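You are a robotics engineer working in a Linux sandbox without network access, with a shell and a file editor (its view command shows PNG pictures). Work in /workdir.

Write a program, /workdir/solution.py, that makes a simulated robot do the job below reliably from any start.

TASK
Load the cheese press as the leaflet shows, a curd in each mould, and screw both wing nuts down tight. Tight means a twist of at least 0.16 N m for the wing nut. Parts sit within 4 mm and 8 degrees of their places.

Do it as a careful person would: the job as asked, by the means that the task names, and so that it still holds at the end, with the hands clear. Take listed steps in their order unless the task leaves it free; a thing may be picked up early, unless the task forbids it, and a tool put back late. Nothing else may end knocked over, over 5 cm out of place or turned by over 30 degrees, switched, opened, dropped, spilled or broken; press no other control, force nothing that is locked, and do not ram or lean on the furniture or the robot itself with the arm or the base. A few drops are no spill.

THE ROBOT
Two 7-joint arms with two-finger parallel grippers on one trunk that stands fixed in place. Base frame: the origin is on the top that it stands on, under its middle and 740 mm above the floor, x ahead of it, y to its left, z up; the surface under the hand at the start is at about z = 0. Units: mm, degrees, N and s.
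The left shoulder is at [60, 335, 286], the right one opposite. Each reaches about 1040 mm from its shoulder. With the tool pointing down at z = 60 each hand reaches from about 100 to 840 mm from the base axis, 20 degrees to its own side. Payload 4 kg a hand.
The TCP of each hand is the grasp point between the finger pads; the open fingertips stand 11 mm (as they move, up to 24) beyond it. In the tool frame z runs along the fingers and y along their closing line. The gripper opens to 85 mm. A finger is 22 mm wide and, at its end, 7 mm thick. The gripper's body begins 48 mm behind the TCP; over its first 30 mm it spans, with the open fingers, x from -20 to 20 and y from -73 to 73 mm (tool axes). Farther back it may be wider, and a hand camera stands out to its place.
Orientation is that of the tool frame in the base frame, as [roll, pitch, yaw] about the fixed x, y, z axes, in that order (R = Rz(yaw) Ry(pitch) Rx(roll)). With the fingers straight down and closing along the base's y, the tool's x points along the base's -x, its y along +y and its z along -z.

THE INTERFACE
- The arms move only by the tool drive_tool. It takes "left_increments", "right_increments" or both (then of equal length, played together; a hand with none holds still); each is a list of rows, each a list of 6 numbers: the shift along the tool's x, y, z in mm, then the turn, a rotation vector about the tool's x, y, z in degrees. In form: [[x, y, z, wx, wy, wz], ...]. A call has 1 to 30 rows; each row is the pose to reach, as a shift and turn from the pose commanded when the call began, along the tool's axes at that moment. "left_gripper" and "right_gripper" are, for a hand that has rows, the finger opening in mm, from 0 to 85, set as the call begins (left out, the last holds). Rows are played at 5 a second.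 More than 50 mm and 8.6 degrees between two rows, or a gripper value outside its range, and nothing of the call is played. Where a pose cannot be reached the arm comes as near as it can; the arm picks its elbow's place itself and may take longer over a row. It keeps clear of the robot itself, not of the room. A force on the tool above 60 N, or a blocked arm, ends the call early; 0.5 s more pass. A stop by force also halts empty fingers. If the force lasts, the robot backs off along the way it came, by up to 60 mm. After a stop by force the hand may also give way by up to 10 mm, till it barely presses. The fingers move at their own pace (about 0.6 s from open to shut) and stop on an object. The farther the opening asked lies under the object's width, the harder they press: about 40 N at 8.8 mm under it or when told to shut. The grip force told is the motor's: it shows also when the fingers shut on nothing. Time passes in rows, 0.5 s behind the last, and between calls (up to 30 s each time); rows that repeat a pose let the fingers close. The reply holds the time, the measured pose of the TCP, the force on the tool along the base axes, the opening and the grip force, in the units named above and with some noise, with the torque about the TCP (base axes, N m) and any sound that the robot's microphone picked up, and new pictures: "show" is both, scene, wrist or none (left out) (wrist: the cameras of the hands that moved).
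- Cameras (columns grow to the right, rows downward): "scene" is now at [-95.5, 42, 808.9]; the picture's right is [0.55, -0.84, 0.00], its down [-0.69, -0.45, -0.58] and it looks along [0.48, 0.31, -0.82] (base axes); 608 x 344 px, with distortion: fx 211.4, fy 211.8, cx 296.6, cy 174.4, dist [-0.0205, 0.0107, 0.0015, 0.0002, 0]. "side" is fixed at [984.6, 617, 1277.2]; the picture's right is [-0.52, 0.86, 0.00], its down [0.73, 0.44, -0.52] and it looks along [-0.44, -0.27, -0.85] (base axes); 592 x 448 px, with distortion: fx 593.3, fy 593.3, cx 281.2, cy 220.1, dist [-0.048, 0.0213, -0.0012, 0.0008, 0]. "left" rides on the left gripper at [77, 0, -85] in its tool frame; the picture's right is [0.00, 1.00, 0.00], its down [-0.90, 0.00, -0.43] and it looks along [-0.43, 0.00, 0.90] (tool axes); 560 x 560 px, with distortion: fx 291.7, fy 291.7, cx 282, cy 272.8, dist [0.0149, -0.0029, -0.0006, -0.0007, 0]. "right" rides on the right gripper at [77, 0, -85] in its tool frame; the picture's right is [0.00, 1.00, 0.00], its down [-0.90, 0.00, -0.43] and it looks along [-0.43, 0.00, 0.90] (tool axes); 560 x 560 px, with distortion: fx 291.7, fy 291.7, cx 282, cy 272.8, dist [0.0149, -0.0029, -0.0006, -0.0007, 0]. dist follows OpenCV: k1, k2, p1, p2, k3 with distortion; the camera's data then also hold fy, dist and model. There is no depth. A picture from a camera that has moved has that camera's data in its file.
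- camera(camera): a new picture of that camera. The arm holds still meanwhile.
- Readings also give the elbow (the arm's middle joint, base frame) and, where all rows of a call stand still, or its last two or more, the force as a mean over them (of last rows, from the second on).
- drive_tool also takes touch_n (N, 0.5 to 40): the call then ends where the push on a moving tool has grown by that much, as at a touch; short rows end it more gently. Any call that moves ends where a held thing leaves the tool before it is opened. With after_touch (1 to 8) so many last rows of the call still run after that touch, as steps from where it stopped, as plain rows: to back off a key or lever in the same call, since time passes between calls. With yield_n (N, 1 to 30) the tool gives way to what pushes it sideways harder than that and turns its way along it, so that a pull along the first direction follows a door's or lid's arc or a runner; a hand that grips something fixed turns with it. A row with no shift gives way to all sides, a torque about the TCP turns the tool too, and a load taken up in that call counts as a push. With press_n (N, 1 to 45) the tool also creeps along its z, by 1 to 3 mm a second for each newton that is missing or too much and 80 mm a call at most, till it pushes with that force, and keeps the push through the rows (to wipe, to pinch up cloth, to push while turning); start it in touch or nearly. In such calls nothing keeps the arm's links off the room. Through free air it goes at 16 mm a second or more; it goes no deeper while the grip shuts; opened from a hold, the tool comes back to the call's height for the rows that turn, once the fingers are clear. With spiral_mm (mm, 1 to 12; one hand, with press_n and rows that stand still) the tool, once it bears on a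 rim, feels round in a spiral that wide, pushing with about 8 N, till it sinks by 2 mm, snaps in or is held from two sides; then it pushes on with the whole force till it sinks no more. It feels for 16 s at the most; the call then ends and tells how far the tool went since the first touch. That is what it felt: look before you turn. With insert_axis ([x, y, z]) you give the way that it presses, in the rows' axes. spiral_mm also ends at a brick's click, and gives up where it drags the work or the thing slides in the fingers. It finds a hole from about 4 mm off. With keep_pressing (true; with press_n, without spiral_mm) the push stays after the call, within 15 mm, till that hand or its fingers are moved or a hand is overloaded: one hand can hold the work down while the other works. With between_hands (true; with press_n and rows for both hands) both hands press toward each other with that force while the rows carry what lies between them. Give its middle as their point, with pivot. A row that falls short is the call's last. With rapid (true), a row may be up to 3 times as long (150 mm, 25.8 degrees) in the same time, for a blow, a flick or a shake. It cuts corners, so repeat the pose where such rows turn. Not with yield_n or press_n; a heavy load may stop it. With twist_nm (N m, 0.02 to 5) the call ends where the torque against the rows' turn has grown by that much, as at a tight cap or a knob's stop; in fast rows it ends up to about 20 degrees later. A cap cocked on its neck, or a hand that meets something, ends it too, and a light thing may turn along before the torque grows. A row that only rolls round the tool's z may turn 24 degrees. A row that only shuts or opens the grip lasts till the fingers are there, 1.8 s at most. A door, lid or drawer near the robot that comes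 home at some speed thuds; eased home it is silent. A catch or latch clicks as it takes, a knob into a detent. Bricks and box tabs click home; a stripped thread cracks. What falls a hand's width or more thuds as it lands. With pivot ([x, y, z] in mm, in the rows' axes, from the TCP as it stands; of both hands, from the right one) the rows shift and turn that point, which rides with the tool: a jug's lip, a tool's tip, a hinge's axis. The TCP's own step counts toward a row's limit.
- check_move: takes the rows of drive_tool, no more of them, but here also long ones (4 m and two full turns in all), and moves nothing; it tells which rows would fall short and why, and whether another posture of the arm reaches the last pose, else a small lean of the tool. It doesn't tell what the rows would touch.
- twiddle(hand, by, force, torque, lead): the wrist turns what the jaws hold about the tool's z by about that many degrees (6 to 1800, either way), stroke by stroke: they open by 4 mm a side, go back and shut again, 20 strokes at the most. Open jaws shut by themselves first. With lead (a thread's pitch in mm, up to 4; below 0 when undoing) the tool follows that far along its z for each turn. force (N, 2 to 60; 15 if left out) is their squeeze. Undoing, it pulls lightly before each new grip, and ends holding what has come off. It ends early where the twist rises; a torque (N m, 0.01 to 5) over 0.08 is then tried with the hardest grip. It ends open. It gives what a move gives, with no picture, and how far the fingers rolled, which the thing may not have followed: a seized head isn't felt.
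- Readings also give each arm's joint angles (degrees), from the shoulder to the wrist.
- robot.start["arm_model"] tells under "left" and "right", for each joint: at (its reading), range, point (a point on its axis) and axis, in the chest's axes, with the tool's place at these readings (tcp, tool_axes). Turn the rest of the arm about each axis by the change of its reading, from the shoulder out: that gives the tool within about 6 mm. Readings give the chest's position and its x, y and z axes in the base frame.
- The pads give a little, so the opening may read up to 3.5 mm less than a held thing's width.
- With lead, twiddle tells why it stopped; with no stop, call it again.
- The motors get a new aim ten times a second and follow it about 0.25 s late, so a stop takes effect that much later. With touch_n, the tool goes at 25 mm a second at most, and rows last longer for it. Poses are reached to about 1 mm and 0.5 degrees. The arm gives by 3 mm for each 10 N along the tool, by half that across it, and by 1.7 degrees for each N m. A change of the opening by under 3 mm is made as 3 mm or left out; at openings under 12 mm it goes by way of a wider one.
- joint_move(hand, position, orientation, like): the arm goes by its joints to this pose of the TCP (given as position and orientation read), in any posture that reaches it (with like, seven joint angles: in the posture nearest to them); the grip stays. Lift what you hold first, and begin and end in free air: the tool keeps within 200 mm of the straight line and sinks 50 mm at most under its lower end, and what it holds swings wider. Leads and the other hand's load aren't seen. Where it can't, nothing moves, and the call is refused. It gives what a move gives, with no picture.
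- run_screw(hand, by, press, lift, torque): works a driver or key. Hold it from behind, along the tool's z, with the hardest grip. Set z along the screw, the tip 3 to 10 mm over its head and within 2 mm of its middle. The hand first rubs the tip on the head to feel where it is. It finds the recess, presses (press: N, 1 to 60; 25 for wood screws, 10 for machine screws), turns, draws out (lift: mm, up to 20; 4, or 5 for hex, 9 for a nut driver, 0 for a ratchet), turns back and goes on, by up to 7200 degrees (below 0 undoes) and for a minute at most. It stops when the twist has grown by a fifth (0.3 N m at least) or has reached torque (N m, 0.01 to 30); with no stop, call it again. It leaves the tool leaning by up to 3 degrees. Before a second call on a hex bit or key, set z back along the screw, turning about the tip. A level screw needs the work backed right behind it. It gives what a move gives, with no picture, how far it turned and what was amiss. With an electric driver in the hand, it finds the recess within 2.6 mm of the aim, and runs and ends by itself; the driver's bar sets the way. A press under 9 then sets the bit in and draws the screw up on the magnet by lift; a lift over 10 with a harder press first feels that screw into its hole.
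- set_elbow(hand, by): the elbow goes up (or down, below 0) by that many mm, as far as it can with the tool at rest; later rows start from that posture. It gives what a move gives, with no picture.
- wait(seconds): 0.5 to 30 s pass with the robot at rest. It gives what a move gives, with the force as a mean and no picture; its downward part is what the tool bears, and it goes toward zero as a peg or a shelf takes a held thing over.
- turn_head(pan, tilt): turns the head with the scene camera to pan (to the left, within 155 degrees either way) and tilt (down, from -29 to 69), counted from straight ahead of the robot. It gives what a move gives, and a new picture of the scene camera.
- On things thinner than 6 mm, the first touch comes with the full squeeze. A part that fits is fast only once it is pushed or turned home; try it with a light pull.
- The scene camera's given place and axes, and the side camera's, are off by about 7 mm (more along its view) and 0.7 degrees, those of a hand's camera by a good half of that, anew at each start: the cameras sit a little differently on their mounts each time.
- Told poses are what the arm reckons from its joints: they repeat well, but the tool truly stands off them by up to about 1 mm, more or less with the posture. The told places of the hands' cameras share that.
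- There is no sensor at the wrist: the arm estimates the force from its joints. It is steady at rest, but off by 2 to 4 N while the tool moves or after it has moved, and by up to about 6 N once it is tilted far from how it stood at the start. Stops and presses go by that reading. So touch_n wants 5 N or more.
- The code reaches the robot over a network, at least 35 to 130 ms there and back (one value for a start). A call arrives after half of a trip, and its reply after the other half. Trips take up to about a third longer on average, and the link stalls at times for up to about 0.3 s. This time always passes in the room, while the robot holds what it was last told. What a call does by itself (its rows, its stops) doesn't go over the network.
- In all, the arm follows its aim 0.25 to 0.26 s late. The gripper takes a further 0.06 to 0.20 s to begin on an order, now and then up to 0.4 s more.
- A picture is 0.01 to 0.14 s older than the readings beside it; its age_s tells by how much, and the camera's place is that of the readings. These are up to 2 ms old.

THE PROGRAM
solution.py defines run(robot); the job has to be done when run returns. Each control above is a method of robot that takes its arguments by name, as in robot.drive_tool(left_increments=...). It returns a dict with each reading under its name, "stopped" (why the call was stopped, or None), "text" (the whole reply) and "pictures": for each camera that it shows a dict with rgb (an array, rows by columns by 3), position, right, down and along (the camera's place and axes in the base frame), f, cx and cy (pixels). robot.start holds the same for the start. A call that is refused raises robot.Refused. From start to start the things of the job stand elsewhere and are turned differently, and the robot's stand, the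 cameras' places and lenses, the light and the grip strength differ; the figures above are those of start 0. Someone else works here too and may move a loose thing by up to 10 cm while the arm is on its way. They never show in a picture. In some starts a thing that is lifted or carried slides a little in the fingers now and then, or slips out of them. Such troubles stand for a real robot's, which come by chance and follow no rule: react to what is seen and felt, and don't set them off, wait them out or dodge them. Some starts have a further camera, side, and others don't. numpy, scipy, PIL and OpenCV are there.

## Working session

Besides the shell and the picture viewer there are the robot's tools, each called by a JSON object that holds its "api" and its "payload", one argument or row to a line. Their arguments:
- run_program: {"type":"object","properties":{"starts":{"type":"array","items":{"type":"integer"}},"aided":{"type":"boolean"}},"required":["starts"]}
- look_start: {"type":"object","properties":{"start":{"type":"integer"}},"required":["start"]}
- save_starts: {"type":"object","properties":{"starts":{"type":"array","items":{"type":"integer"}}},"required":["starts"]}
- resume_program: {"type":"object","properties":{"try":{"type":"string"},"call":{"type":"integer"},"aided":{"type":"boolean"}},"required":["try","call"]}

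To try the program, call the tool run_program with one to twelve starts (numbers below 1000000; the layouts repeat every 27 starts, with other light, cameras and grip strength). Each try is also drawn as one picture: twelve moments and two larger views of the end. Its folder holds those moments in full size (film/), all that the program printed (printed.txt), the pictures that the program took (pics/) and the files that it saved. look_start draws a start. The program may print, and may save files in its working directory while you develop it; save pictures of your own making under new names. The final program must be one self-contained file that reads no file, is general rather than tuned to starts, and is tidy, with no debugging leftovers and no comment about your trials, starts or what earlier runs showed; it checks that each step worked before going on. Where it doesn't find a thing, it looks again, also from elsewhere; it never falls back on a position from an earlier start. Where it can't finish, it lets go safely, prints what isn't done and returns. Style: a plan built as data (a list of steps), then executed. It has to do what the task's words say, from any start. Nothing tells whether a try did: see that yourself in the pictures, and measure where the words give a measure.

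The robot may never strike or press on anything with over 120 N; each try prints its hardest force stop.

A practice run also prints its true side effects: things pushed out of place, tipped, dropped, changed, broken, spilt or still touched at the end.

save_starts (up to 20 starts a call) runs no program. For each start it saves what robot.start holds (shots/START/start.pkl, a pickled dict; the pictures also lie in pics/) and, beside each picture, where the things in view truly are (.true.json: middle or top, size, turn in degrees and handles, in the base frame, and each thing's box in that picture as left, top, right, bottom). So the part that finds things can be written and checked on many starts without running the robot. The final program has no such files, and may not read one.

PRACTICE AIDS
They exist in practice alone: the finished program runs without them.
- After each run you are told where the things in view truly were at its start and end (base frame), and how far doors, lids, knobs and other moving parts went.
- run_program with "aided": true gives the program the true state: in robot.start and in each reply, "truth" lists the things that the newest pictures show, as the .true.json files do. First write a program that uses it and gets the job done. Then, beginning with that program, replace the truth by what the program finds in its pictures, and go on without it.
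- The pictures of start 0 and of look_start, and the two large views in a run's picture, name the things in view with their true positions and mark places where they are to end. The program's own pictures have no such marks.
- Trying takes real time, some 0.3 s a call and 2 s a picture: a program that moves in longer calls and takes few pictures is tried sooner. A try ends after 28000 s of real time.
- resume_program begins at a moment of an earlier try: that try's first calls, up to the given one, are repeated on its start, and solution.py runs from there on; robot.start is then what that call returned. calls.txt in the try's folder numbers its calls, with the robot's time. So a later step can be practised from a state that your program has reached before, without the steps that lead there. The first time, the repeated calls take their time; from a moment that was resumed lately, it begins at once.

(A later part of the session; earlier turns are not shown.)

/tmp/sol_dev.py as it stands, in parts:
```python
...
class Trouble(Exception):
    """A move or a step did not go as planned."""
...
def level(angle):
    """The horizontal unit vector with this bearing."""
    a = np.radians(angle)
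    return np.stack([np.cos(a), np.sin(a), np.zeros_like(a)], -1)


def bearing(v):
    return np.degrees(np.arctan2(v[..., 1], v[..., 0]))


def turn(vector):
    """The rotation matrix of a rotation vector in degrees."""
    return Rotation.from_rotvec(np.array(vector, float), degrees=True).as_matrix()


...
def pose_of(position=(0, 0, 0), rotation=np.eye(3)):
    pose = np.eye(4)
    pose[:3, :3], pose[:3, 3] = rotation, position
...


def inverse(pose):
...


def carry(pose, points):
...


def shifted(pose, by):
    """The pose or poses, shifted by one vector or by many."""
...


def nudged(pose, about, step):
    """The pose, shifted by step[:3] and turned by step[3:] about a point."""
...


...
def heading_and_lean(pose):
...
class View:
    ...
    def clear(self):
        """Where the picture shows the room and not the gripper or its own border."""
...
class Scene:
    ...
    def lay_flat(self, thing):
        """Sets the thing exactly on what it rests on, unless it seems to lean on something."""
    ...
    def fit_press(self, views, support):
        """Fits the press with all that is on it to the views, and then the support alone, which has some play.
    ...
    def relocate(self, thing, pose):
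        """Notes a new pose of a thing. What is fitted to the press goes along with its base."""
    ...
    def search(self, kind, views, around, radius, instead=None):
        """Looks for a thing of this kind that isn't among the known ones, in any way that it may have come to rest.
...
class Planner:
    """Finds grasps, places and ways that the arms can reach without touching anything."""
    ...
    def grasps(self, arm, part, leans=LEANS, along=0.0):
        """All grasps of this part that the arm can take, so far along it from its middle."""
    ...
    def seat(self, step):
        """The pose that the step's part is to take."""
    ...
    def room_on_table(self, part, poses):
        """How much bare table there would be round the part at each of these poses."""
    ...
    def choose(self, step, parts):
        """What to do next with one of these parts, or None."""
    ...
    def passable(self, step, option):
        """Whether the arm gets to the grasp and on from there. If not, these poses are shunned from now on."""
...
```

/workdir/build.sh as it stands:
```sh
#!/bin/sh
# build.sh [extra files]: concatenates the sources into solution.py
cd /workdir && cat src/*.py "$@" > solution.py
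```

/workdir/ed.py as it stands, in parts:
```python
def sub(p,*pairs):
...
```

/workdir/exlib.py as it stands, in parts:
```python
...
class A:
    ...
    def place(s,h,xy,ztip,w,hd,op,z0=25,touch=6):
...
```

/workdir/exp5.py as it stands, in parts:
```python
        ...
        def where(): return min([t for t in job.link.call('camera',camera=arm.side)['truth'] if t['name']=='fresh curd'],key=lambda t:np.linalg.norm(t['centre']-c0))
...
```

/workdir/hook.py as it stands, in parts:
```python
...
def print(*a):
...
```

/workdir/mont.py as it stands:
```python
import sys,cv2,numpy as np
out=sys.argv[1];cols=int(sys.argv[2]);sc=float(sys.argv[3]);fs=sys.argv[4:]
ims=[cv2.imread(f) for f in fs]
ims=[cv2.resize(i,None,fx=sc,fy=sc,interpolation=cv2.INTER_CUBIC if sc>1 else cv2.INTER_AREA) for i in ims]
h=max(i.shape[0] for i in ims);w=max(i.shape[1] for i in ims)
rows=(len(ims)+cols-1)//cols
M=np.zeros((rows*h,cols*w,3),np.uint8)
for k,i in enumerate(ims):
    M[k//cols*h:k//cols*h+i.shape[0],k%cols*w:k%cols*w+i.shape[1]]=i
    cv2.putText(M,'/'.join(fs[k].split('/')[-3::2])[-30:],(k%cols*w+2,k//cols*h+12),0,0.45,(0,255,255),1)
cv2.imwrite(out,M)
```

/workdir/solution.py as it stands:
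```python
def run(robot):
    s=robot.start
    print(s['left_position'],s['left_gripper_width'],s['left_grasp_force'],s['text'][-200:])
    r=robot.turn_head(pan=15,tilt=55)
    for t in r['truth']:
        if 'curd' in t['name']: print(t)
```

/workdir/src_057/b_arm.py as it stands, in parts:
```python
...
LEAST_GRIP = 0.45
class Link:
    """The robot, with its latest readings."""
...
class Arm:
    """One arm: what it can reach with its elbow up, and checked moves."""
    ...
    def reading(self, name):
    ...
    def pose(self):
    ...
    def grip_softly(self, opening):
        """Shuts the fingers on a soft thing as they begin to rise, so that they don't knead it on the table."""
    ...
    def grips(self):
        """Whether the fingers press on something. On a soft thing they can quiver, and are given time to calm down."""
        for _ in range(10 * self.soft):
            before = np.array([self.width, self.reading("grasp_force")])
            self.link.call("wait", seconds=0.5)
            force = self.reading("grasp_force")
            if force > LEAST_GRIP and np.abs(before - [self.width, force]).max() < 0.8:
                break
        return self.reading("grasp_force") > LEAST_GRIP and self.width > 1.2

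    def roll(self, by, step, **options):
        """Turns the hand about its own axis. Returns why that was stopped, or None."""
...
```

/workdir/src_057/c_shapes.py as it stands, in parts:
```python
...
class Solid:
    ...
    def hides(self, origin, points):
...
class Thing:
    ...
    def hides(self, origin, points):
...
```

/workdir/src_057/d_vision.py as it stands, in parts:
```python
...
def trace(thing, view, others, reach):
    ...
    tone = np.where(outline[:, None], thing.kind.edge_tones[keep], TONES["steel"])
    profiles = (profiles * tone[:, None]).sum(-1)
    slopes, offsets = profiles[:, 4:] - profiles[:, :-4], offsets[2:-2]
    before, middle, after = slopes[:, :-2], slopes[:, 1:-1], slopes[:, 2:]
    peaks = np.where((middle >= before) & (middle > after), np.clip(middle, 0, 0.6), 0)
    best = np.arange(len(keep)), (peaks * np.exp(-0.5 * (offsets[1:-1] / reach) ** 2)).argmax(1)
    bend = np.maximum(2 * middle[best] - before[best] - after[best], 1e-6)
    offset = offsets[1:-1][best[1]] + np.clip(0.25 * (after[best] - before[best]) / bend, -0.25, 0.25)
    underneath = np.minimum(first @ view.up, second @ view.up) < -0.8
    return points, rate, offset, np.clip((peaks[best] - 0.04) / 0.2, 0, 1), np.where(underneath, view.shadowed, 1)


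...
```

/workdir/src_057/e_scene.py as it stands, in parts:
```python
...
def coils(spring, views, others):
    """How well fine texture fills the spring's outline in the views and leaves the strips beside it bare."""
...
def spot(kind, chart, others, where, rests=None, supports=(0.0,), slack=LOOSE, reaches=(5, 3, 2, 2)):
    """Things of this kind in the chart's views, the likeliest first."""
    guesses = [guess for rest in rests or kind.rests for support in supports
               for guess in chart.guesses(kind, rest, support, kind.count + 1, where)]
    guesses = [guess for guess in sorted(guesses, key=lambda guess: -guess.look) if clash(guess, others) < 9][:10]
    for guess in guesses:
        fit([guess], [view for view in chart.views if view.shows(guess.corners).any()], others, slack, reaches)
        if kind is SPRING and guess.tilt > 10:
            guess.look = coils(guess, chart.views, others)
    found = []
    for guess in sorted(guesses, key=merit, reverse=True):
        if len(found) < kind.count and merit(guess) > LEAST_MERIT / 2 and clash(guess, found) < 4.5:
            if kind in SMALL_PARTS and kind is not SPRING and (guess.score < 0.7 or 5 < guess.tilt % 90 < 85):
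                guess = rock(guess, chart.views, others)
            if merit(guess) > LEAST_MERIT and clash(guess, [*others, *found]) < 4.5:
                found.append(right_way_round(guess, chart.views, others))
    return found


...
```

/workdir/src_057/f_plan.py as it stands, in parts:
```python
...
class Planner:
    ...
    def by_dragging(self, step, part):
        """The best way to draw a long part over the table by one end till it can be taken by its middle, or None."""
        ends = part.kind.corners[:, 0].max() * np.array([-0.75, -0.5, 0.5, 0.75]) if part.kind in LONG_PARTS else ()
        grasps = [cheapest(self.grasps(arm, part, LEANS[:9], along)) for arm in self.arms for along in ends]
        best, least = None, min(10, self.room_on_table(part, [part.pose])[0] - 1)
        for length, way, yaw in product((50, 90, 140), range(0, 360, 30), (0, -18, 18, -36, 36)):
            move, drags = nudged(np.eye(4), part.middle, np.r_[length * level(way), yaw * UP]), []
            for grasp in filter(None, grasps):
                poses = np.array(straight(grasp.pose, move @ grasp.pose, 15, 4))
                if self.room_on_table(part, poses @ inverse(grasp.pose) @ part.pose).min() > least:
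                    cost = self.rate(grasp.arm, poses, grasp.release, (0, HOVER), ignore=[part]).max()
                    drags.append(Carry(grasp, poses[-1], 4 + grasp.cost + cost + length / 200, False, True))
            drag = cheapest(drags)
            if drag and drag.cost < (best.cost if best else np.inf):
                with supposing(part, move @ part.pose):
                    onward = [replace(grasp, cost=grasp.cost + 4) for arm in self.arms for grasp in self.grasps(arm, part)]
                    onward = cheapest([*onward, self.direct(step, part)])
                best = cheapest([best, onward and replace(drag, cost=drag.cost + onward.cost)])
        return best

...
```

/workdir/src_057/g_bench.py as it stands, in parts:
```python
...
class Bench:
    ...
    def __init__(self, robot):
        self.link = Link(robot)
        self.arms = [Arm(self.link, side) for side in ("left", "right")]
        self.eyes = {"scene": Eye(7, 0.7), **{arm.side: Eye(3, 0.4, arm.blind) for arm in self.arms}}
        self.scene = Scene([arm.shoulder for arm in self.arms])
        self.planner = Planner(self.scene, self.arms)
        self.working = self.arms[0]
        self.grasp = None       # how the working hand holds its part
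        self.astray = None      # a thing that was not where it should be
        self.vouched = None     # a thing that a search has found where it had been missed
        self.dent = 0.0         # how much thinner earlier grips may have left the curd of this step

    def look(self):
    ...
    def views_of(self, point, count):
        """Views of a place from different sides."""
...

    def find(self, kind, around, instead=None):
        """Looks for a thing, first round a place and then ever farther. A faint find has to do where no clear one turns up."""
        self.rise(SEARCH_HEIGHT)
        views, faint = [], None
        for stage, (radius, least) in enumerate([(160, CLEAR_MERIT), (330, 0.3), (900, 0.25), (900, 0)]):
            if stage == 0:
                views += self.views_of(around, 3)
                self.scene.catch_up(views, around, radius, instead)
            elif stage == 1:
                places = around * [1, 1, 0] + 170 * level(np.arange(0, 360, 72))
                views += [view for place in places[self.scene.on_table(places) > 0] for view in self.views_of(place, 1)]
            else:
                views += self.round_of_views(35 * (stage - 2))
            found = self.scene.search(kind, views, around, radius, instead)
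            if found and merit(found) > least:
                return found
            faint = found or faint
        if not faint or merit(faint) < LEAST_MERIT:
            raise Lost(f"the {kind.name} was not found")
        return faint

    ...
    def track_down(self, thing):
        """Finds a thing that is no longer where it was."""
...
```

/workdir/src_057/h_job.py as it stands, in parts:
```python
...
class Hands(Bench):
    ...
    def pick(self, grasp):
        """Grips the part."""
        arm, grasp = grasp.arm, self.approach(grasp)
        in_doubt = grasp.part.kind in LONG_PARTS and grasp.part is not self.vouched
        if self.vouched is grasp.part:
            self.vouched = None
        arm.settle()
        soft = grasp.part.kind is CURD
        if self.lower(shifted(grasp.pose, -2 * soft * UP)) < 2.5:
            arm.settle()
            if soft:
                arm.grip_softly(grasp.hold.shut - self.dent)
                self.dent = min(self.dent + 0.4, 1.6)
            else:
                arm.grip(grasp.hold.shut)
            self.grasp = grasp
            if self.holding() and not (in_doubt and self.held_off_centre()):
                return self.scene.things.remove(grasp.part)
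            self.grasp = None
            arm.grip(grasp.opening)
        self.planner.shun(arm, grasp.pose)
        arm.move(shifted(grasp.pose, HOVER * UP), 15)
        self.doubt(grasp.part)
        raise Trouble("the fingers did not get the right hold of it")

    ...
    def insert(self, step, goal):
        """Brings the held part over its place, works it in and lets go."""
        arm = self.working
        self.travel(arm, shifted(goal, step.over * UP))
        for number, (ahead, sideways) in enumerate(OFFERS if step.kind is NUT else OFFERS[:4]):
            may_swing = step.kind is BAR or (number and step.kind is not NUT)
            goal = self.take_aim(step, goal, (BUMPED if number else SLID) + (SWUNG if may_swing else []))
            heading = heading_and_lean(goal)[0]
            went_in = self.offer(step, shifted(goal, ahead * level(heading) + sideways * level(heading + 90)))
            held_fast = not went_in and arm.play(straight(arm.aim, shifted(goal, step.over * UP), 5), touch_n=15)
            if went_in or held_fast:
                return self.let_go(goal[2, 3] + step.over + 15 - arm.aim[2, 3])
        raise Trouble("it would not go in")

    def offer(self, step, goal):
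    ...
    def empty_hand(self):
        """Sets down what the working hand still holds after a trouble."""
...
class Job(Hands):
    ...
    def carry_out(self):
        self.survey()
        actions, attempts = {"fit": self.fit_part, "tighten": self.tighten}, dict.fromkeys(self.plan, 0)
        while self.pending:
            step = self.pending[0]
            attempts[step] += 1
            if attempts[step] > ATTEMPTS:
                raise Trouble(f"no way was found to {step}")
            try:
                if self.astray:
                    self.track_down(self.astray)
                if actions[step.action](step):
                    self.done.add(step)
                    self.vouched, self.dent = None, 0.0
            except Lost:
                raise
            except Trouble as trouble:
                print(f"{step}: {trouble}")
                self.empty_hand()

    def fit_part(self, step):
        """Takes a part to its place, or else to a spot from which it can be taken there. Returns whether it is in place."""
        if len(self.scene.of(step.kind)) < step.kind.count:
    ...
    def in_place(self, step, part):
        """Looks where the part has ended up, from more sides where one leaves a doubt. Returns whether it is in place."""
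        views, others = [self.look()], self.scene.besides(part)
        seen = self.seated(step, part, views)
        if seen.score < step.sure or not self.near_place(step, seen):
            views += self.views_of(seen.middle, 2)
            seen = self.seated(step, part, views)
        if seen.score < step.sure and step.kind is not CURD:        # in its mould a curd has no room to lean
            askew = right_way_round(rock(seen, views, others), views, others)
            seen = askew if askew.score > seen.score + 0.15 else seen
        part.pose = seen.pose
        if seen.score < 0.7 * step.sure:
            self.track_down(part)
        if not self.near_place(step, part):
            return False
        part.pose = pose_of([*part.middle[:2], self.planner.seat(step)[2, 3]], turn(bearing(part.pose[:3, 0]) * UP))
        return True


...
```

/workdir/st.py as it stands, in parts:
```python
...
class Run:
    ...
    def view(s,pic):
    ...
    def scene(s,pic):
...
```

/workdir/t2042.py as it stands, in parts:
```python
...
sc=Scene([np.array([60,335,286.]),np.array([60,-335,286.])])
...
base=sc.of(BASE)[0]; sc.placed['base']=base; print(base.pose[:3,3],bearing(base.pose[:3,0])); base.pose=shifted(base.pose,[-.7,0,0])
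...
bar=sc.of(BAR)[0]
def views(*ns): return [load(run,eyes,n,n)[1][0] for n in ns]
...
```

{"api": "resume_program", "payload": {
  "try": "058_start2045",
  "call": 356,
  "aided": true
}}

```text
start 2045: the program ran to its end; ended at 582 s after 1 calls; force stops 0; side effects: cheese curd is still touched; picture: runs/060_start2045/film.png
truly, at the start (base frame, mm): cheese press base middle [315.0, 147.0, 109.0], turned -110.0 degrees; whey tray middle [258.0, 483.0, 10.0], turned 151.0 degrees; pressing bar middle [179.0, -142.0, 10.0], turned -101.0 degrees; cheese mould middle [431.0, 531.0, 35.0], turned -150.0 degrees; fresh curd middle [666.0, 161.0, 27.0], turned 90.0 degrees; cheese follower middle [490.0, 222.0, 22.0], turned -74.0 degrees; coil spring middle [273.0, -323.0, 20.0], turned 87.0 degrees; thick washer middle [275.0, -234.0, 12.0], turned 12.0 degrees; cheese mould middle [428.0, 429.0, 35.0], turned 105.0 degrees; fresh curd middle [350.0, 625.0, 27.0], turned 51.0 degrees; cheese follower middle [509.0, 36.0, 22.0], turned 68.0 degrees; coil spring middle [159.0, 65.0, 20.0], turned 135.0 degrees; thick washer middle [324.0, -270.0, 4.0], turned -111.0 degrees; wing nut middle [92.0, 126.0, 10.0], turned -2.0 degrees; wing nut middle [417.0, 11.0, 10.0], turned 154.0 degrees; slate board middle [538.0, 401.0, 4.0], turned -104.0 degrees
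truly, at the end (base frame, mm): cheese press base middle [315.0, 147.0, 109.0], turned -110.0 degrees; whey tray middle [314.0, 147.0, 45.0], turned 71.0 degrees; pressing bar middle [179.0, -142.0, 10.0], turned -101.0 degrees; cheese mould middle [328.0, 184.0, 74.0], turned 153.0 degrees; fresh curd middle [717.0, 134.0, 49.0], turned 67.0 degrees; cheese follower middle [490.0, 222.0, 22.0], turned -74.0 degrees; coil spring middle [273.0, -323.0, 20.0], turned 87.0 degrees; thick washer middle [275.0, -234.0, 12.0], turned 12.0 degrees; cheese mould middle [301.0, 110.0, 74.0], turned 44.0 degrees; fresh curd middle [302.0, 109.0, 70.0], turned -40.0 degrees; cheese follower middle [509.0, 36.0, 22.0], turned 68.0 degrees; coil spring middle [159.0, 65.0, 20.0], turned 135.0 degrees; thick washer middle [324.0, -270.0, 4.0], turned -111.0 degrees; wing nut middle [92.0, 126.0, 10.0], turned -2.0 degrees; wing nut middle [417.0, 11.0, 10.0], turned 154.0 degrees; slate board middle [538.0, 401.0, 4.0], turned -104.0 degrees
[713.1, 136.3, 69.0] 43.5 0.9 6, -0.9, 23.4, 99.4, 0.4, 81.3, 30.1]
right_elbow: [54.1, -334.1, 707.2]
chest position: [-0.1, -0.2, 285.8]
chest axes: [[1.0, 0.0, 0.0], [0.0, 1.0, 0.0], [0.0, 0.0, 1.0]]
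head pan, tilt: [0.0, 59.9]
{'name': 'fresh curd', 'centre': [717.0, 134.0, 49.0], 'size': [48.0, 48.0, 54.0], 'yaw': 67.0, 'tilt': 79, 'foot_top_z': [12.0, 86.0]}
{'name': 'fresh curd', 'centre': [302.0, 109.0, 70.0], 'size': [48.0, 48.0, 54.0], 'yaw': -40.0, 'tilt': 0, 'foot_top_z': [43.0, 97.0]}
```

```bash
cd /workdir; cat exp4.py exp5.py gl2.py | head -120
```

```text
def _run(robot):
    job=Job(robot,PLAN); T=robot.start['truth']; rng=np.random.default_rng(1)
    sc=job.scene; sc.margin=np.full((500,375),100,np.float32)
    T=list(T)+list(job.link.call("turn_head", pan=0, tilt=60)['truth'])
    for t in {(t['name'],*np.round(t['centre'])):t for t in T}.values():
        k=_N[t['name']]; sc.things.append(Thing(k,k.resting(UPRIGHT,*t['centre'][:2],t['yaw'],max(0,t['foot_top_z'][0]))))
    for arm in job.arms:
        arm.move(shifted(arm.aim, max(0, 370 - arm.aim[2, 3]) * UP)); arm.swing_to(arm.parking)
    def goto(part,name):
        for _ in range(2):
            g=cheapest([g for a in job.arms for g in job.planner.grasps(a,part,(0,))])
            if not g: return
            try: job.travel(g.arm,shifted(g.pose,40*UP),g.opening)
            except Trouble: return
            c=min([np.array(t['centre']) for t in job.link.call('camera',camera=g.arm.side)['truth'] if t['name']==name],key=lambda c:np.linalg.norm(c-part.middle))
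            if np.linalg.norm(c-part.middle)<3: return g
            part.pose=shifted(part.pose,(c-part.middle)*[1,1,0])
    def rd(arm,s=None): return f"{arm.width}/{arm.reading('grasp_force')}{'!' if s else ''}"
    for k,part in enumerate(sc.of(CURD)):
        g=goto(part,'fresh curd')
        if not g: continue
        arm=g.arm; p=shifted(g.pose,-2*UP); arm.move(p,5); _log('C new',k,arm.side)
        for n in range(14):
            arm.play([p],63); o=[]
            if k==0:
                o.append(rd(arm,arm.play(straight(p,shifted(p,8*UP),2),42.6)))
            else:
                o.append(rd(arm,arm.play([shifted(p,1*UP)],42.6,rest=0)))
                if not(41<arm.width<44.3 and 1<arm.reading('grasp_force')<7): _log('C',*o,'OPEN'); continue
                o.append(rd(arm,arm.play(straight(arm.aim,shifted(p,8*UP),4))))
            for _ in range(3): job.link.call('wait',seconds=0.5); o.append(rd(arm))
            arm.play([p]); _log('C',*o)
        arm.grip(63); arm.move(shifted(g.pose,100*UP))

def _run(robot):
    job=Job(robot,PLAN); T=robot.start['truth']; rng=np.random.default_rng(1)
    sc=job.scene; sc.margin=np.full((500,375),100,np.float32)
    T=list(T)+list(job.link.call("turn_head", pan=0, tilt=60)['truth'])
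    for t in {(t['name'],*np.round(t['centre'])):t for t in T}.values():
        k=_N[t['name']]; sc.things.append(Thing(k,k.resting(UPRIGHT,*t['centre'][:2],t['yaw'],max(0,t['foot_top_z'][0]))))
    for arm in job.arms:
        arm.move(shifted(arm.aim, max(0, 370 - arm.aim[2, 3]) * UP)); arm.swing_to(arm.parking)
    def goto(part,name):
        for _ in range(2):
            g=cheapest([g for a in job.arms for g in job.planner.grasps(a,part,(0,))])
            if not g: return
            try: job.travel(g.arm,shifted(g.pose,40*UP),g.opening)
            except Trouble: return
            c=min([np.array(t['centre']) for t in job.link.call('camera',camera=g.arm.side)['truth'] if t['name']==name],key=lambda c:np.linalg.norm(c-part.middle))
            if np.linalg.norm(c-part.middle)<3: return g
            part.pose=shifted(part.pose,(c-part.middle)*[1,1,0])
    def rd(arm,s=None): return f"{arm.width}/{arm.reading('grasp_force')}{'!' if s else ''}"
    for k,part in enumerate(sc.of(CURD)):
        g=goto(part,'fresh curd')
        if not g: continue
        arm=g.arm; p=shifted(g.pose,-2*UP); arm.move(p,5); W=(43.5,44.3)[k]; _log('C new',W,arm.side); c0=part.middle
        def where(): return min([t for t in job.link.call('camera',camera=arm.side)['truth'] if t['name']=='fresh curd'],key=lambda t:np.linalg.norm(t['centre']-c0))
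        for n in range(12):
            arm.play([p],63); o=[]; n0=_D.calls
            arm.grip_softly(W); held=arm.grips(); o.append(rd(arm,_D.calls-n0>2)); n0=_D.calls
            top=shifted(p,14*UP)
            s=held and arm.play([top]+[shifted(top,np.array(d,float)) for d in [(0,0,10),(0,0,40),(0,0,10),(0,0,0),(12,0,0),(-12,0,0),(0,12,0),(0,-12,0),(0,0,0)]])
            o.append(rd(arm,s)+'+'*(_D.calls-n0-1)); t=where(); c=np.array(t['centre']); slide=arm.pose[2,3]-p[2,3]-(c[2]-c0[2])
            _log('C',*o,'held' if held and not s else 'LOST',round(slide))
            if t['tilt']>20: break
            if held and not s: arm.play(straight(arm.aim,shifted(p,max(0,slide)*UP),4))
            arm.grip(70)
            if not held or s: p=shifted(p,(c-c0)*[1,1,0]); c0=c
        arm.grip(70); arm.move(shifted(arm.aim,100*UP))
import glob,sys,numpy as np
for r in sorted(glob.glob(f'runs/{sys.argv[1]}*/log.txt')):
    for l in open(r):
        if '] C ' not in l: continue
        a=l.split('] C ')[1].split()
        if a[0]=='new': print('\n'+r[14:-8],*a[1:],end=': '); continue
        tag=''.join(x for x in a if '/' not in x); a=[x for x in a if '/' in x]
        v=np.array([[float(x) for x in s.strip('!').split('/')] for s in a])
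        if '!' in l or np.ptp(v[:,0])>.75 or np.ptp(v[:,1])>2.2: print(tag+'<'+' '.join(a)+'>',end=' ')
        else: print(f"{tag}{v[-1,0]:.1f}/{v[:,1].mean():.1f}",end=' ')
```

{"api": "resume_program", "payload": {
  "try": "058_start2045",
  "call": 391,
  "aided": true
}}

```text
start 2045: the program ran to its end; ended at 646 s after 1 calls; force stops 0; side effects: cheese curd broken; cheese curd is still touched; picture: runs/061_start2045/film.png
truly, at the start (base frame, mm): cheese press base middle [315.0, 147.0, 109.0], turned -110.0 degrees; whey tray middle [258.0, 483.0, 10.0], turned 151.0 degrees; pressing bar middle [179.0, -142.0, 10.0], turned -101.0 degrees; cheese mould middle [431.0, 531.0, 35.0], turned -150.0 degrees; fresh curd middle [666.0, 161.0, 27.0], turned 90.0 degrees; cheese follower middle [490.0, 222.0, 22.0], turned -74.0 degrees; coil spring middle [273.0, -323.0, 20.0], turned 87.0 degrees; thick washer middle [275.0, -234.0, 12.0], turned 12.0 degrees; cheese mould middle [428.0, 429.0, 35.0], turned 105.0 degrees; fresh curd middle [350.0, 625.0, 27.0], turned 51.0 degrees; cheese follower middle [509.0, 36.0, 22.0], turned 68.0 degrees; coil spring middle [159.0, 65.0, 20.0], turned 135.0 degrees; thick washer middle [324.0, -270.0, 4.0], turned -111.0 degrees; wing nut middle [92.0, 126.0, 10.0], turned -2.0 degrees; wing nut middle [417.0, 11.0, 10.0], turned 154.0 degrees; slate board middle [538.0, 401.0, 4.0], turned -104.0 degrees
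truly, at the end (base frame, mm): cheese press base middle [315.0, 147.0, 109.0], turned -110.0 degrees; whey tray middle [314.0, 147.0, 45.0], turned 71.0 degrees; pressing bar middle [179.0, -142.0, 10.0], turned -101.0 degrees; cheese mould middle [328.0, 184.0, 74.0], turned 153.0 degrees; fresh curd middle [454.0, 127.0, 52.0], turned 107.0 degrees; cheese follower middle [490.0, 222.0, 22.0], turned -74.0 degrees; coil spring middle [273.0, -323.0, 20.0], turned 87.0 degrees; thick washer middle [275.0, -234.0, 12.0], turned 12.0 degrees; cheese mould middle [301.0, 110.0, 74.0], turned 44.0 degrees; fresh curd middle [302.0, 109.0, 70.0], turned -40.0 degrees; cheese follower middle [509.0, 36.0, 22.0], turned 68.0 degrees; coil spring middle [159.0, 65.0, 20.0], turned 135.0 degrees; thick washer middle [324.0, -270.0, 4.0], turned -111.0 degrees; wing nut middle [92.0, 126.0, 10.0], turned -2.0 degrees; wing nut middle [417.0, 11.0, 10.0], turned 154.0 degrees; slate board middle [538.0, 401.0, 4.0], turned -104.0 degrees
[454.0, 126.5, 87.0] 43.2 0.8 7, -0.7, 21.5, 99.3, 0.1, 81.4, 30.3]
right_elbow: [55.1, -334.1, 707.2]
chest position: [-0.1, -0.2, 285.8]
chest axes: [[1.0, 0.0, 0.0], [0.0, 1.0, 0.0], [0.0, 0.0, 1.0]]
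head pan, tilt: [0.0, 59.9]
{'name': 'fresh curd', 'centre': [454.0, 127.0, 52.0], 'size': [48.0, 48.0, 54.0], 'yaw': 107.0, 'tilt': 180, 'foot_top_z': [25.0, 79.0]}
{'name': 'fresh curd', 'centre': [302.0, 109.0, 70.0], 'size': [48.0, 48.0, 54.0], 'yaw': -40.0, 'tilt': 0, 'foot_top_z': [43.0, 97.0]}
```

```bash
cd /workdir; python3 gl2.py 047 | cut -c1-420; awk '$1>=391 && $1<=425 {printf "%s%s ", $1,substr($4,1,2)}' runs/058_start2045/calls.txt
```

```text
115 43.50 left: held344.1/2.1 held8<44.1/2.6! 44.1/2.0> held344.5/1.5 held644.1/2.3 held1<44.5/2.2! 44.5/2.0> held244.1/2.2 held144.5/2.0 held244.1/2.0 held244.5/1.7 held8<43.7/1.7! 43.7/1.2> held144.1/0.9 held8<43.7/1.9! 43.7/1.1> 
115 44.30 right: held144.8/1.8 held8<44.5/1.7! 44.5/1.6> held244.8/1.2 held7<44.8/1.1! 44.8/1.2> held343.7/1.9 held244.8/1.1 held8<44.5/1.3! 44.5/1.0> held344.8/1.1 held14<45.2/1.2! 45.2/1.4> held244.5/1.1 held344.5/0.8 held344.5/0.5 
125 43.50 left: held343.9/2.0 held443.9/1.5 held342.8/2.8 held443.9/1.4 held8<44.4/2.3! 43.9/1.6> held242.8/2.6 held244.4/1.1 held342.8/2.9 held343.9/2.0 held342.4/3.0 held143.9/1.7 held8<43.9/2.3! 43.6/1.9> 
125 44.30 left: held9<44.4/1.6! 44.4/1.5> held344.9/1.1 held10<44.9/1.2! 44.4/0.7> held14<45.1/0.7! 44.9/1.9> held2<44.9/0.6! 44.9/0.7> held242.8/2.2 held343.2/1.7 held3<44.4/1.0! 44.4/1.0> held344.9/0.8 held342.8/1.9 held343.2/1.7 held344.4/1.5 
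128 43.50 left: held343.9/1.9 held344.4/1.8 held343.9/2.2 held344.4/1.9 held343.9/2.4 held244.4/1.8 held243.9/2.1 held2<44.4/1.9! 44.4/2.4> held443.9/2.2 held244.4/1.3 held343.9/2.2 held444.4/2.0 
128 44.30 left: held144.9/1.4 held8<44.4/1.6! 44.4/1.2> held544.9/0.9 held9<44.9/1.2! 44.4/0.7> 
391wa 392ch 393dr 394wa 395wa 396wa 397ca 398dr 399wa 400wa 401ca 402dr 403dr 404dr 405dr 406dr 407dr 408ca 409dr 410dr 411ch 412dr 413dr 414ca 415ch 416dr 417dr 418ca 419ch 420dr 421ca 422dr 423ca 424dr 425dr Traceback (most recent call last):
  File "/workdir/gl2.py", line 8, in <module>
    v=np.array([[float(x) for x in s.strip('!').split('/')] for s in a])
                 ~~~~~^^^
ValueError: could not convert string to float: '1.1++'
```

```bash
cd /workdir; python3 - <<'E'
import glob,re
for r in sorted(glob.glob('runs/047*/log.txt')):
    for l in open(r):
        if '] C ' not in l: continue
        a=l.split('] C ')[1].split()
        if a[0]=='new': print('\n'+r[14:-8],a[1],end=': '); continue
        print(a[0].split('/')[1]+('L' if 'LOST' in l else ''),end=' ')
E
echo; cat runs/047_start157/printed.txt | head; grep -h -o "picked w 4[0-9.]* F [0-9.]*" runs/05[156]*/log.txt | awk '{printf "%s/%s ",$3,$5}'
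```

```text
115 43.50: 2.5 2.6! 1.5 2.1 2.2! 2.3 2.3 2.2 1.8 1.7! 0.8 1.9! 
115 44.30: 1.7 1.7! 0.8 1.1! 1.8 1.0 1.3! 1.1 1.2! 1.4 0.7 0.9 
125 43.50: 1.9 1.9 2.6 1.5 2.3! 2.7 1.1 2.5 1.9 3.0 1.9 2.3! 
125 44.30: 1.6! 0.8 1.2! 0.7! 0.6! 2.0 1.5 1.0! 1.1 1.6 1.7 1.5 
128 43.50: 2.0 1.9 2.2 2.0 2.3 1.9 2.0 1.9! 2.4 1.6 2.2 2.1 
128 44.30: 1.5 1.6! 0.9 1.2! 1.0 2.1 1.6 0.9 0.8 1.9! 1.7 1.2! 
153 43.50: 2.1 4.1 1.5 3.0 2.2 3.0 2.0 3.3 2.0 2.3 1.6 2.3 
156 43.50: 2.0 1.9! 2.5 1.6 1.3 2.2 1.6 1.2 4.1 1.6 1.3 1.9 
156 44.30: 0.6! 1.0 1.3 0.7! 1.9 0.8 1.4! 2.3 1.4 0.6 1.2 1.6 
157 43.50: 1.5 3.5 2.0 2.0 1.7! 1.9 2.1 1.3! 1.4 1.2 1.3 0.9 
157 44.30: 2.2 2.0 2.0 0.7! 1.0 0.7 2.1 1.4 1.8 0.8 0.6 1.6 
48 43.50: 1.7 1.6! 1.7 2.2 1.3 2.9! 2.1! 2.4 1.5 2.6 1.2! 1.6! 
48 44.30: 1.4! 1.0 1.7! 0.7! 0.9! 2.0 2.5! 1.2 1.1! 1.1 1.5! 1.2 
59 43.50: 2.4 1.8! 1.6 1.4! 1.7! 1.9! 2.2 1.3! 1.8! 1.5 1.0! 2.2! 
59 44.30: 1.8 1.8 1.3! 1.4 1.7 1.5! 1.4 1.1! 1.7 1.8 0.8! 1.6 
69 43.50: 1.9 2.0! 1.6! 0.6! 0.9 0.8! 0.7 0.8 0.6 0.6 0.5 1.5 
69 44.30: 1.2 2.2 1.8 1.2! 1.0 1.6 1.3 1.7 1.6 0.9 2.1 1.7 
98 43.50: 1.9 2.0 2.2 2.3 1.6 3.5 1.7 1.0! 0.8 1.6! 2.0 0.9 
98 44.30: 2.1 2.1 1.9 1.3 1.8 1.0 1.4 0.8 1.4! 0.6 1.9 1.2 
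44.00/1.70 44.40/1.70 43.90/2.10 44.40/0.90 43.20/2.40 43.90/1.40 44.50/1.10 43.90/2.00 44.00/1.90 44.00/1.70 44.40/2.40 43.50/1.90 44.40/1.60 44.10/2.10 43.90/0.90 43.20/1.30 43.90/1.60 44.10/2.60 44.10/1.70 44.00/1.70 44.00/2.00 44.40/1.70 44.40/1.70 44.00/1.60 44.00/2.60 43.20/3.40 42.90/3.20 44.50/1.80 44.50/1.80 44.80/1.70 44.40/2.00 43.90/1.90 43.70/2.30 44.10/1.80 44.40/2.10 44.00/1.90 44.00/2.10 44.00/1.30 44.00/2.10 44.40/2.40 44.00/1.90 44.40/1.50 43.80/2.40 44.10/2.40 44.10/2.60 44.00/2.00 43.20/2.60 
```

```bash
cd /workdir && grep -n "def hides" -A22 src/c_shapes.py | head -60; python3 - <<'E'
from ed import sub
sub('src/d_vision.py',
("""    underneath = np.minimum(first @ view.up, second @ view.up) < -0.8
    return points, rate, offset, np.clip((peaks[best] - 0.04) / 0.2, 0, 1), np.where(underneath, view.shadowed, 1)
""","""    trust = np.where(np.minimum(first @ view.up, second @ view.up) < -0.8, view.shadowed, 1.0)
    for load, beside in product(view.load, (-6, 6)):        # the outline of a held part is no edge of the thing
        trust[load.hides(origin, points + rate * ((offset + beside) / (rate ** 2).sum(1))[:, None])] = 1e-6
    return points, rate, offset, np.clip((peaks[best] - 0.04) / 0.2, 0, 1), trust
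"""))
sub('src/g_bench.py',("        self.dent = 0.0         # how much thinner earlier grips may have left the curd of this step\n",
"        self.troubles = 0       # how often the present step has gone wrong\n"))
sub('src/h_job.py',
("""            if soft:
                arm.grip_softly(grasp.hold.shut - self.dent)
                self.dent = min(self.dent + 0.4, 1.6)
""","""            if soft:        # a curd that gets away again and again has grown thinner
                arm.grip_softly(grasp.hold.shut - 0.2 * np.clip(self.troubles - 2, 0, 8))
"""),
("self.vouched, self.dent = None, 0.0","self.vouched, self.troubles = None, 0"),
("""                print(f"{step}: {trouble}")
""","""                print(f"{step}: {trouble}")
                self.troubles += 1
"""),
("""        raise Trouble("it would not go in")
""","""        self.empty_hand()
        self.scene.fit_press(self.views_of(self.planner.seat(step)[:3, 3], 2), self.scene.placed[step.onto])
        raise Trouble("it would not go in")
"""))
sub('src/b_arm.py',
("""            if force > LEAST_GRIP and np.abs(before - [self.width, force]).max() < 0.8:
                break
""","""            if force > LEAST_GRIP and np.abs(before - [self.width, force]).max() < 0.8:
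                break
"""))
E
python3 t2042.py; cat > t2042b.py <<'E'
from t2042 import *
import pickle
class R: start=pickle.load(open('shots/17/start.pkl','rb'))
link=Link(R); arms=[Arm(link,s) for s in('left','right')]
pl=Planner(sc,arms); bar.pose=pose_of([501,-148,0],turn(-78*UP)); step=PLAN[7]
for way in (pl.direct,pl.by_table,pl.aside,pl.by_dragging,pl.into_the_open):
    t=time.time(); o=way(step,bar); print(way.__name__,o and (o.cost,o.grasp.pose[:3,3],o.goal[:3,3]),round(time.time()-t,1))
print([len(pl.grasps(a,bar,LEANS[:9],al)) for a in arms for al in(-97,-65,-30,0,30,65,97)], pl.room_on_table(bar,[bar.pose]))
E
python3 t2042b.py
```

```text
58:    def hides(self, origin, points):
59-        def passage(normals, offsets):
60-            rate = (points - origin) @ normals.T
61-            share = (offsets - normals @ origin) / np.where(rate == 0, 1e-9, rate)
62-            return np.where(rate < 0, share, 0).max(1), np.minimum(np.where(rate >= 0, share, 1).min(1), 1)
63-
64-        enter, leave = passage(self.normals, self.offsets - self.skin)
65-        hidden = enter < leave
66-        for hole in self.holes:
67-            normals, offsets = hole.bore()
68-            first, last = passage(normals, offsets + 0.4)
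69-            hidden &= (first > enter) | (last < leave)
70-        return hidden
71-
72-
73-def tube(outer, inner, low, high, floor=None, edges="all", x=0.0):
74-    bore = Solid(disc(inner, x), low if floor is None else floor, high, edges=edges if floor is None else "top")
75-    return Solid(disc(outer, x), low, high, [bore], edges)
76-
77-
78-UPRIGHT, ON_SIDE, UPSIDE_DOWN = np.eye(3), turn([0, 90, 0]), turn([0, 180, 0])
79-
80-
--
176:    def hides(self, origin, points):
177-        hidden = np.zeros(len(points), bool)
178-        if np.linalg.norm(np.cross(unit(points - origin), self.middle - origin), axis=1).min() < self.kind.radius:
179-            back = inverse(self.pose)
180-            for solid in self.kind.solids:
181-                hidden |= solid.hides(carry(back, origin), carry(back, points))
182-        return hidden
183-
184-
185-ROD_X, ROD_TOP, MOULD_X = 112.0, 217.0, 40.0
186-WING = np.array([[9.5, 5], [20, 10], [24, 19], [20.5, 24], [15, 24], [8.5, 12.5]])
187-SHEET = pose_of([0, -96, 0], turn([62, 0, 0]))
188-
189-BASE = Kind("press base", "wood", [
190-    Solid(oblong(140, 70), 0, 35, spacing=8, bevel=0.3),
191-    *[Solid(disc(4, x, sides=16), 35, ROD_TOP, edges="none") for x in (-ROD_X, ROD_X)],
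192-    *[Solid(disc(11, x, sides=24), 35, 39, edges="top", paint="bare") for x in (-ROD_X, ROD_X)],
193-], [(UPRIGHT, 35, "wood")], period=180)
194-TRAY = Kind("whey tray", "steel", [
195-    Solid(oblong(85, 45, corner=8), 0, 20, [Solid(oblong(82.3, 42.3, corner=5.3), 4, 20, edges="top")],
196-          edges="top", bevel=0.4),
197-], [(UPRIGHT, 20, "ridge")], period=180)
198-MOULD = Kind("mould", "white", [tube(29, 26, 0, 70, floor=4)],
18 []
[ 366.3  -172.48   -0.  ] 101.58214873326584
334 bar in base [  0.56  -2.16 241.37]
   [0. 0. 0.] 101.6 []
   [0. 0. 0.] 101.6 []
336 bar in base [  0.88  -5.96 242.05]
   [0. 0. 0.] 101.6 [('press base', 0.0, 0)]
   [-0.  0. -0.] 101.6 [('press base', 0.0, 0)]
338 bar in base [  0.51  -9.15 242.24]
   [ 0. -0. -0.] 101.6 [('press base', 0.0, 0)]
   [-0. -0.  0.] 101.6 [('press base', 0.0, 11)]
352 bar in base [  1.41 -11.96 242.36]
   [-0.02 -0.53 -0.  ] 102.1 [('press base', 0.54, 18)]
   [-2.22 -1.75  0.  ] 101.4 [('press base', 0.6, 14)]
354 bar in base [  0.55 -15.41 242.52]
   [-0.03 -0.97 -0.  ] 101.7 [('press base', 0.79, 34)]
   [-1.94 -1.24  0.  ] 101.6 [('press base', 0.8, 33)]
356 bar in base [ -4.26 -18.36 241.71]
   [-0.01 -0.98 -0.  ] 101.6 [('press base', 0.8, 35)]
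   [-0.52 -1.22  0.  ] 101.6 [('press base', 0.81, 34)]
18 []
[ 366.3  -172.48   -0.  ] 101.58214873326584
direct (np.float64(1.344905841447773), array([ 499.95, -143.04,   28.25]), array([ 364.58, -167.51,  187.75])) 0.1
by_table (np.float64(3.8394305759064116), array([ 499.95, -143.04,   28.25]), array([325.61,  92.54,  28.25])) 0.5
aside None 0.4
by_dragging None 2.3
into_the_open (np.float64(12.858369620733814), array([ 499.95, -143.04,   28.25]), array([334.82,  88.43,  28.25])) 0.1
[13, 14, 12, 7, 9, 9, 7, 17, 17, 17, 12, 15, 15, 13] [10.62]
```

```bash
cd /workdir && cat > t2042c.py <<'E'
from t2042 import *
import pickle
class R: start=pickle.load(open('shots/17/start.pkl','rb'))
link=Link(R); arms=[Arm(link,s) for s in('left','right')]
pl=Planner(sc,arms); step=PLAN[7]
true=base.pose.copy(); sc.relocate(base,base.pose@pose_of([-4,-21,0])); bar.pose=shifted(base.pose,160*UP)
for ns in [(367,),(372,),(378,),(383,),(389,),(394,),(394,397,400)]:
    print(ns,sc.fit_press(views(*ns),base),carry(inverse(true),base.pose[:3,3]))
for ns in [(394,397,400),(397,400,403),(403,406,411),(414,418,421),(609,612,615)]:
    W=views(*ns); f=sc.search(BAR,W,bar.middle,160,bar); print(ns,f and (f.score,f.look,f.middle,f.tilt))
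    if f:
        bar.pose=f.pose; sc.lay_flat(bar); o=pl.choose(step,[bar]); print(o and o.cost)
E
python3 t2042c.py;  awk '$1>=285 && $1<=400 {printf "%s%s ", $1,substr($4,1,2)}' runs/058_start2042/calls.txt; P=runs/058_start2042/pics; python3 mont.py /tmp/m.png 5 0.45 $P/378_right.png $P/383_right.png $P/389_right.png $P/394_right.png $P/397_right.png $P/400_right.png $P/406_right.png $P/411_right.png $P/612_right.png $P/615_right.png
```

```text
18 []
[ 366.3  -172.48   -0.  ] 101.58214873326584
(367,) False [ -4. -21.   0.]
(372,) False [ -4. -21.   0.]
(378,) False [ -4. -21.   0.]
(383,) False [ -4. -21.   0.]
(389,) False [ -4. -21.   0.]
(394,) False [ -4. -21.   0.]
(394, 397, 400) False [ -4. -21.   0.]
(394, 397, 400) (np.float64(0.8533775908986123), 0.8540831208229065, array([ 501.13, -146.72,   11.27]), 1.3853253192559134)
None
(397, 400, 403) (np.float64(0.8703692512614403), 0.8499884009361267, array([ 500.91, -146.8 ,   11.34]), 0.20565618802710994)
None
(403, 406, 411) (np.float64(0.8494314638992669), 0.8506250977516174, array([ 501.12, -147.02,   10.58]), 1.6177077848040007)
None
(414, 418, 421) (np.float64(0.8613575675490381), 0.840749979019165, array([ 500.77, -147.36,   10.79]), 1.1781394268424314)
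None
(609, 612, 615) (np.float64(0.8458512557133232), 0.8409205675125122, array([ 500.63, -147.1 ,   10.73]), 1.7430972531668727)
None
285dr 286dr 287dr 288dr 289ca 290dr 291ch 292dr 293dr 294ca 295dr 296ca 297dr 298ca 299dr 300dr 301dr 302dr 303dr 304dr 305dr 306dr 307dr 308dr 309dr 310dr 311ca 312dr 313ca 314dr 315ca 316dr 317dr 318dr 319dr 320dr 321dr 322dr 323dr 324dr 325ca 326dr 327dr 328dr 329dr 330ca 331dr 332dr 333dr 334dr 335ca 336dr 337dr 338dr 339dr 340ca 341dr 342dr 343dr 344dr 345ca 346dr 347dr 348dr 349dr 350ca 351ch 352dr 353ca 354ch 355dr 356ca 357ch 358dr 359ca 360ch 361dr 362ca 363ch 364dr 365dr 366ca 367ch 368dr 369ca 370ch 371dr 372dr 373ca 374ch 375dr 376ca 377ch 378dr 379ca 380ch 381dr 382ca 383ch 384dr 385dr 386ca 387ch 388dr 389ca 390ch 391dr 392ca 393ch 394dr 395ca 396ch 397dr 398ca 399ch 400dr 
```

View /tmp/m.png

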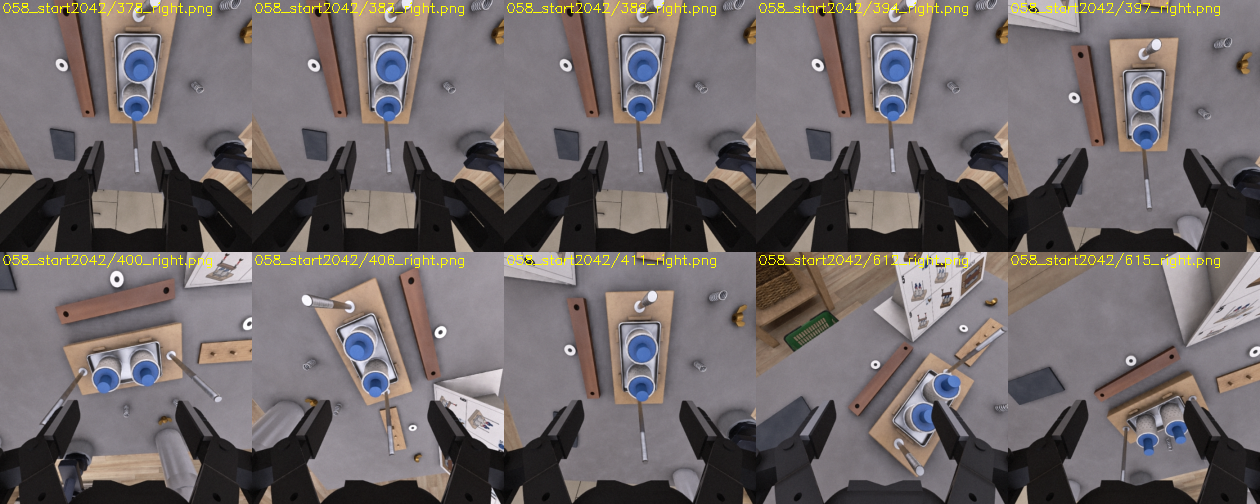

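```bash
cd /workdir && python3 - <<'E'
from ed import sub
sub('src/h_job.py',
("""        self.scene.fit_press(self.views_of(self.planner.seat(step)[:3, 3], 2), self.scene.placed[step.onto])
""","""        self.views_of_press(step)
"""),
("""            views += self.views_of(seen.middle, 2)
""","""            views += self.views_of_press(step)
"""))
sub('src/g_bench.py',
("""    def find(self, kind, around, instead=None):
""","""    def views_of_press(self, step):
        \"\"\"Two views of a step's place. The press is fitted to them, or tracked down if it is no longer there.\"\"\"
        base, views = self.scene.placed["base"], self.views_of(carry(self.planner.seat(step), step.kind.middle), 2)
        if not self.scene.fit_press(views, base):
            self.track_down(base)
        return views

    def find(self, kind, around, instead=None):
"""))
sub('src/f_plan.py',
("""        for length, way, yaw in product((50, 90, 140), range(0, 360, 30), (0, -18, 18, -36, 36)):
            move, drags = nudged(np.eye(4), part.middle, np.r_[length * level(way), yaw * UP]), []
""","""        ways = level(bearing(part.pose[:3, 0]) + np.arange(0, 360, 30))
        for length, way, yaw in product((50, 90, 140), ways, (0, -18, 18, -36, 36)):
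            move, drags = nudged(np.eye(4), part.middle, np.r_[length * way, yaw * UP]), []
"""))
sub('src/b_arm.py',
("""                break
        return self.reading("grasp_force") > LEAST_GRIP and self.width > 1.2
""","""                break
        pressing = self.reading("grasp_force") > LEAST_GRIP and self.width > 1.2
        self.soft = self.soft and pressing
        return pressing
"""))
E
cat >> t2042c.py <<'E'
for ns in [(397,400,403),(403,406,411),(414,418,421),(609,612,615)]:
    f=sc.search(BASE,views(*ns),base.middle,160,base); print(ns,f and (f.score,f.look,carry(inverse(true),f.pose[:3,3])))
E
python3 t2042c.py | tail -14
```

```text
(394, 397, 400) (np.float64(0.8533775908986123), 0.8540831208229065, array([ 501.13, -146.72,   11.27]), 1.3853253192559134)
None
(397, 400, 403) (np.float64(0.8703692512614403), 0.8499884009361267, array([ 500.91, -146.8 ,   11.34]), 0.20565618802710994)
None
(403, 406, 411) (np.float64(0.8494314638992669), 0.8506250977516174, array([ 501.12, -147.02,   10.58]), 1.6177077848040007)
None
(414, 418, 421) (np.float64(0.8613575675490381), 0.840749979019165, array([ 500.77, -147.36,   10.79]), 1.1781394268424314)
None
(609, 612, 615) (np.float64(0.8458512557133232), 0.8409205675125122, array([ 500.63, -147.1 ,   10.73]), 1.7430972531668727)
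None
(397, 400, 403) (np.float64(0.8955304442160543), 0.35846301913261414, array([-0.03, -0.72,  0.  ]))
(403, 406, 411) (np.float64(0.8975330039683728), 0.3623771369457245, array([-0.2 , -0.87,  0.  ]))
(414, 418, 421) (np.float64(0.8723630585792405), 0.32543542981147766, array([-0.48, -1.09,  0.  ]))
(609, 612, 615) (np.float64(0.8560692256596867), 0.31516188383102417, array([-0.22, -1.25,  0.  ]))
```

```bash
cd /workdir && python3 - <<'E'
from ed import sub
sub('src/e_scene.py',
("""            guess.look = coils(guess, chart.views, others)
""","""            guess.look = coils(guess, chart.views, others)
        if kind is BASE:        # its load hides much of its colour
            guess.look = guess.score ** 2
"""))
E
cat > t2042b.py <<'E'
from t2042 import *
import pickle
class R: start=pickle.load(open('shots/17/start.pkl','rb'))
link=Link(R); arms=[Arm(link,s) for s in('left','right')]
pl=Planner(sc,arms); bar.pose=pose_of([501,-148,0],turn(-78*UP)); step=PLAN[7]
if __name__=='__main__':
  sc.relocate(base,base.pose@pose_of([-4,-21,0]))
  for way in (pl.direct,pl.by_table,pl.aside,pl.by_dragging,pl.into_the_open):
    t=time.time(); o=way(step,bar); print(way.__name__,o and (o.cost,o.grasp.pose[:3,3],heading_and_lean(o.grasp.pose),o.goal[:3,3],pl.passable(step,o)),round(time.time()-t,1)); pl.shunned.clear()
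  print([len(pl.grasps(a,bar,LEANS[:9],al)) for a in arms for al in(-97,-65,-30,0,30,65,97)], pl.room_on_table(bar,[bar.pose]))
E
python3 t2042b.py; nproc; head -40 tp3.py
```

```text
18 []
[ 366.3  -172.48   -0.  ] 101.58214873326584
direct None 0.1
by_table None 0.1
aside None 0.1
by_dragging None 0.2
into_the_open None 0.1
[0, 0, 0, 0, 0, 0, 0, 0, 0, 0, 0, 0, 0, 0] [10.62]
2
from tp1 import *
rng=np.random.default_rng(int(sys.argv[1]))
fits=[s for s in PLAN if s.action=='fit']
for it in range(int(sys.argv[2])):
    s=int(rng.integers(27)); sc,arms,pl=world(s); n=7
    if sc.missing(): continue
    for step in fits[:n]:
        p=sc.loose(step.kind)[0]; p.pose=pl.seat(step); sc.placed[step.name]=p
    step=fits[n]; part=sc.loose(step.kind)[0]; a0,a1=part.middle[:2],pl.seat(step)[:2,3]; R=step.kind.rests[rng.integers(step.kind not in(NUT,WASHER),len(step.kind.rests))][0]
    for _ in range(100):
        xy=a0+rng.uniform(0,.5)*(a1-a0)+rng.normal(0,45,2); part.pose=step.kind.resting(R,*xy,rng.uniform(0,360))
        pts=carry(part.pose,part.kind.edges[:,0])
        if min(o.distance(pts).min() for o in sc.besides(part))>0 and sc.on_table(part.middle)>10: break
    gap=min((round(o.distance(pts).min()),o.kind.name) for o in sc.besides(part)); o=''; t0=time.time(); tilt=part.tilt
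    for k in range(6):
        c=pl.choose(step,[part])
        if c is None: o+='FAIL'+str([(len(pl.grasps(a,part)),len(pl.rough_grasps(a,part))) for a in arms])+str(len(pl.shunned)); pickle.dump((s,n,part.pose),open(f'/tmp/fail_{s}_{n}_{it}.pkl','wb')); break
        g=c.grasp; o+=g.arm.side[0].upper()+f'{heading_and_lean(g.pose)[1]:.0f}'
        if c.final: break
        o+='>'; l=c.goal@g.held; part.pose=part.kind.resting(UPRIGHT,*carry(l,part.kind.middle)[:2],bearing(l[:3,0])) if abs(l[2,2])>.5 else l
    print(s,step.kind.name,round(tilt),xy.round(),gap,o,f'{time.time()-t0:.0f}s',flush=True)
```

```bash
cd /workdir; ./build.sh hook.py && python3 -c "import solution"
```

```text
(no output)
```

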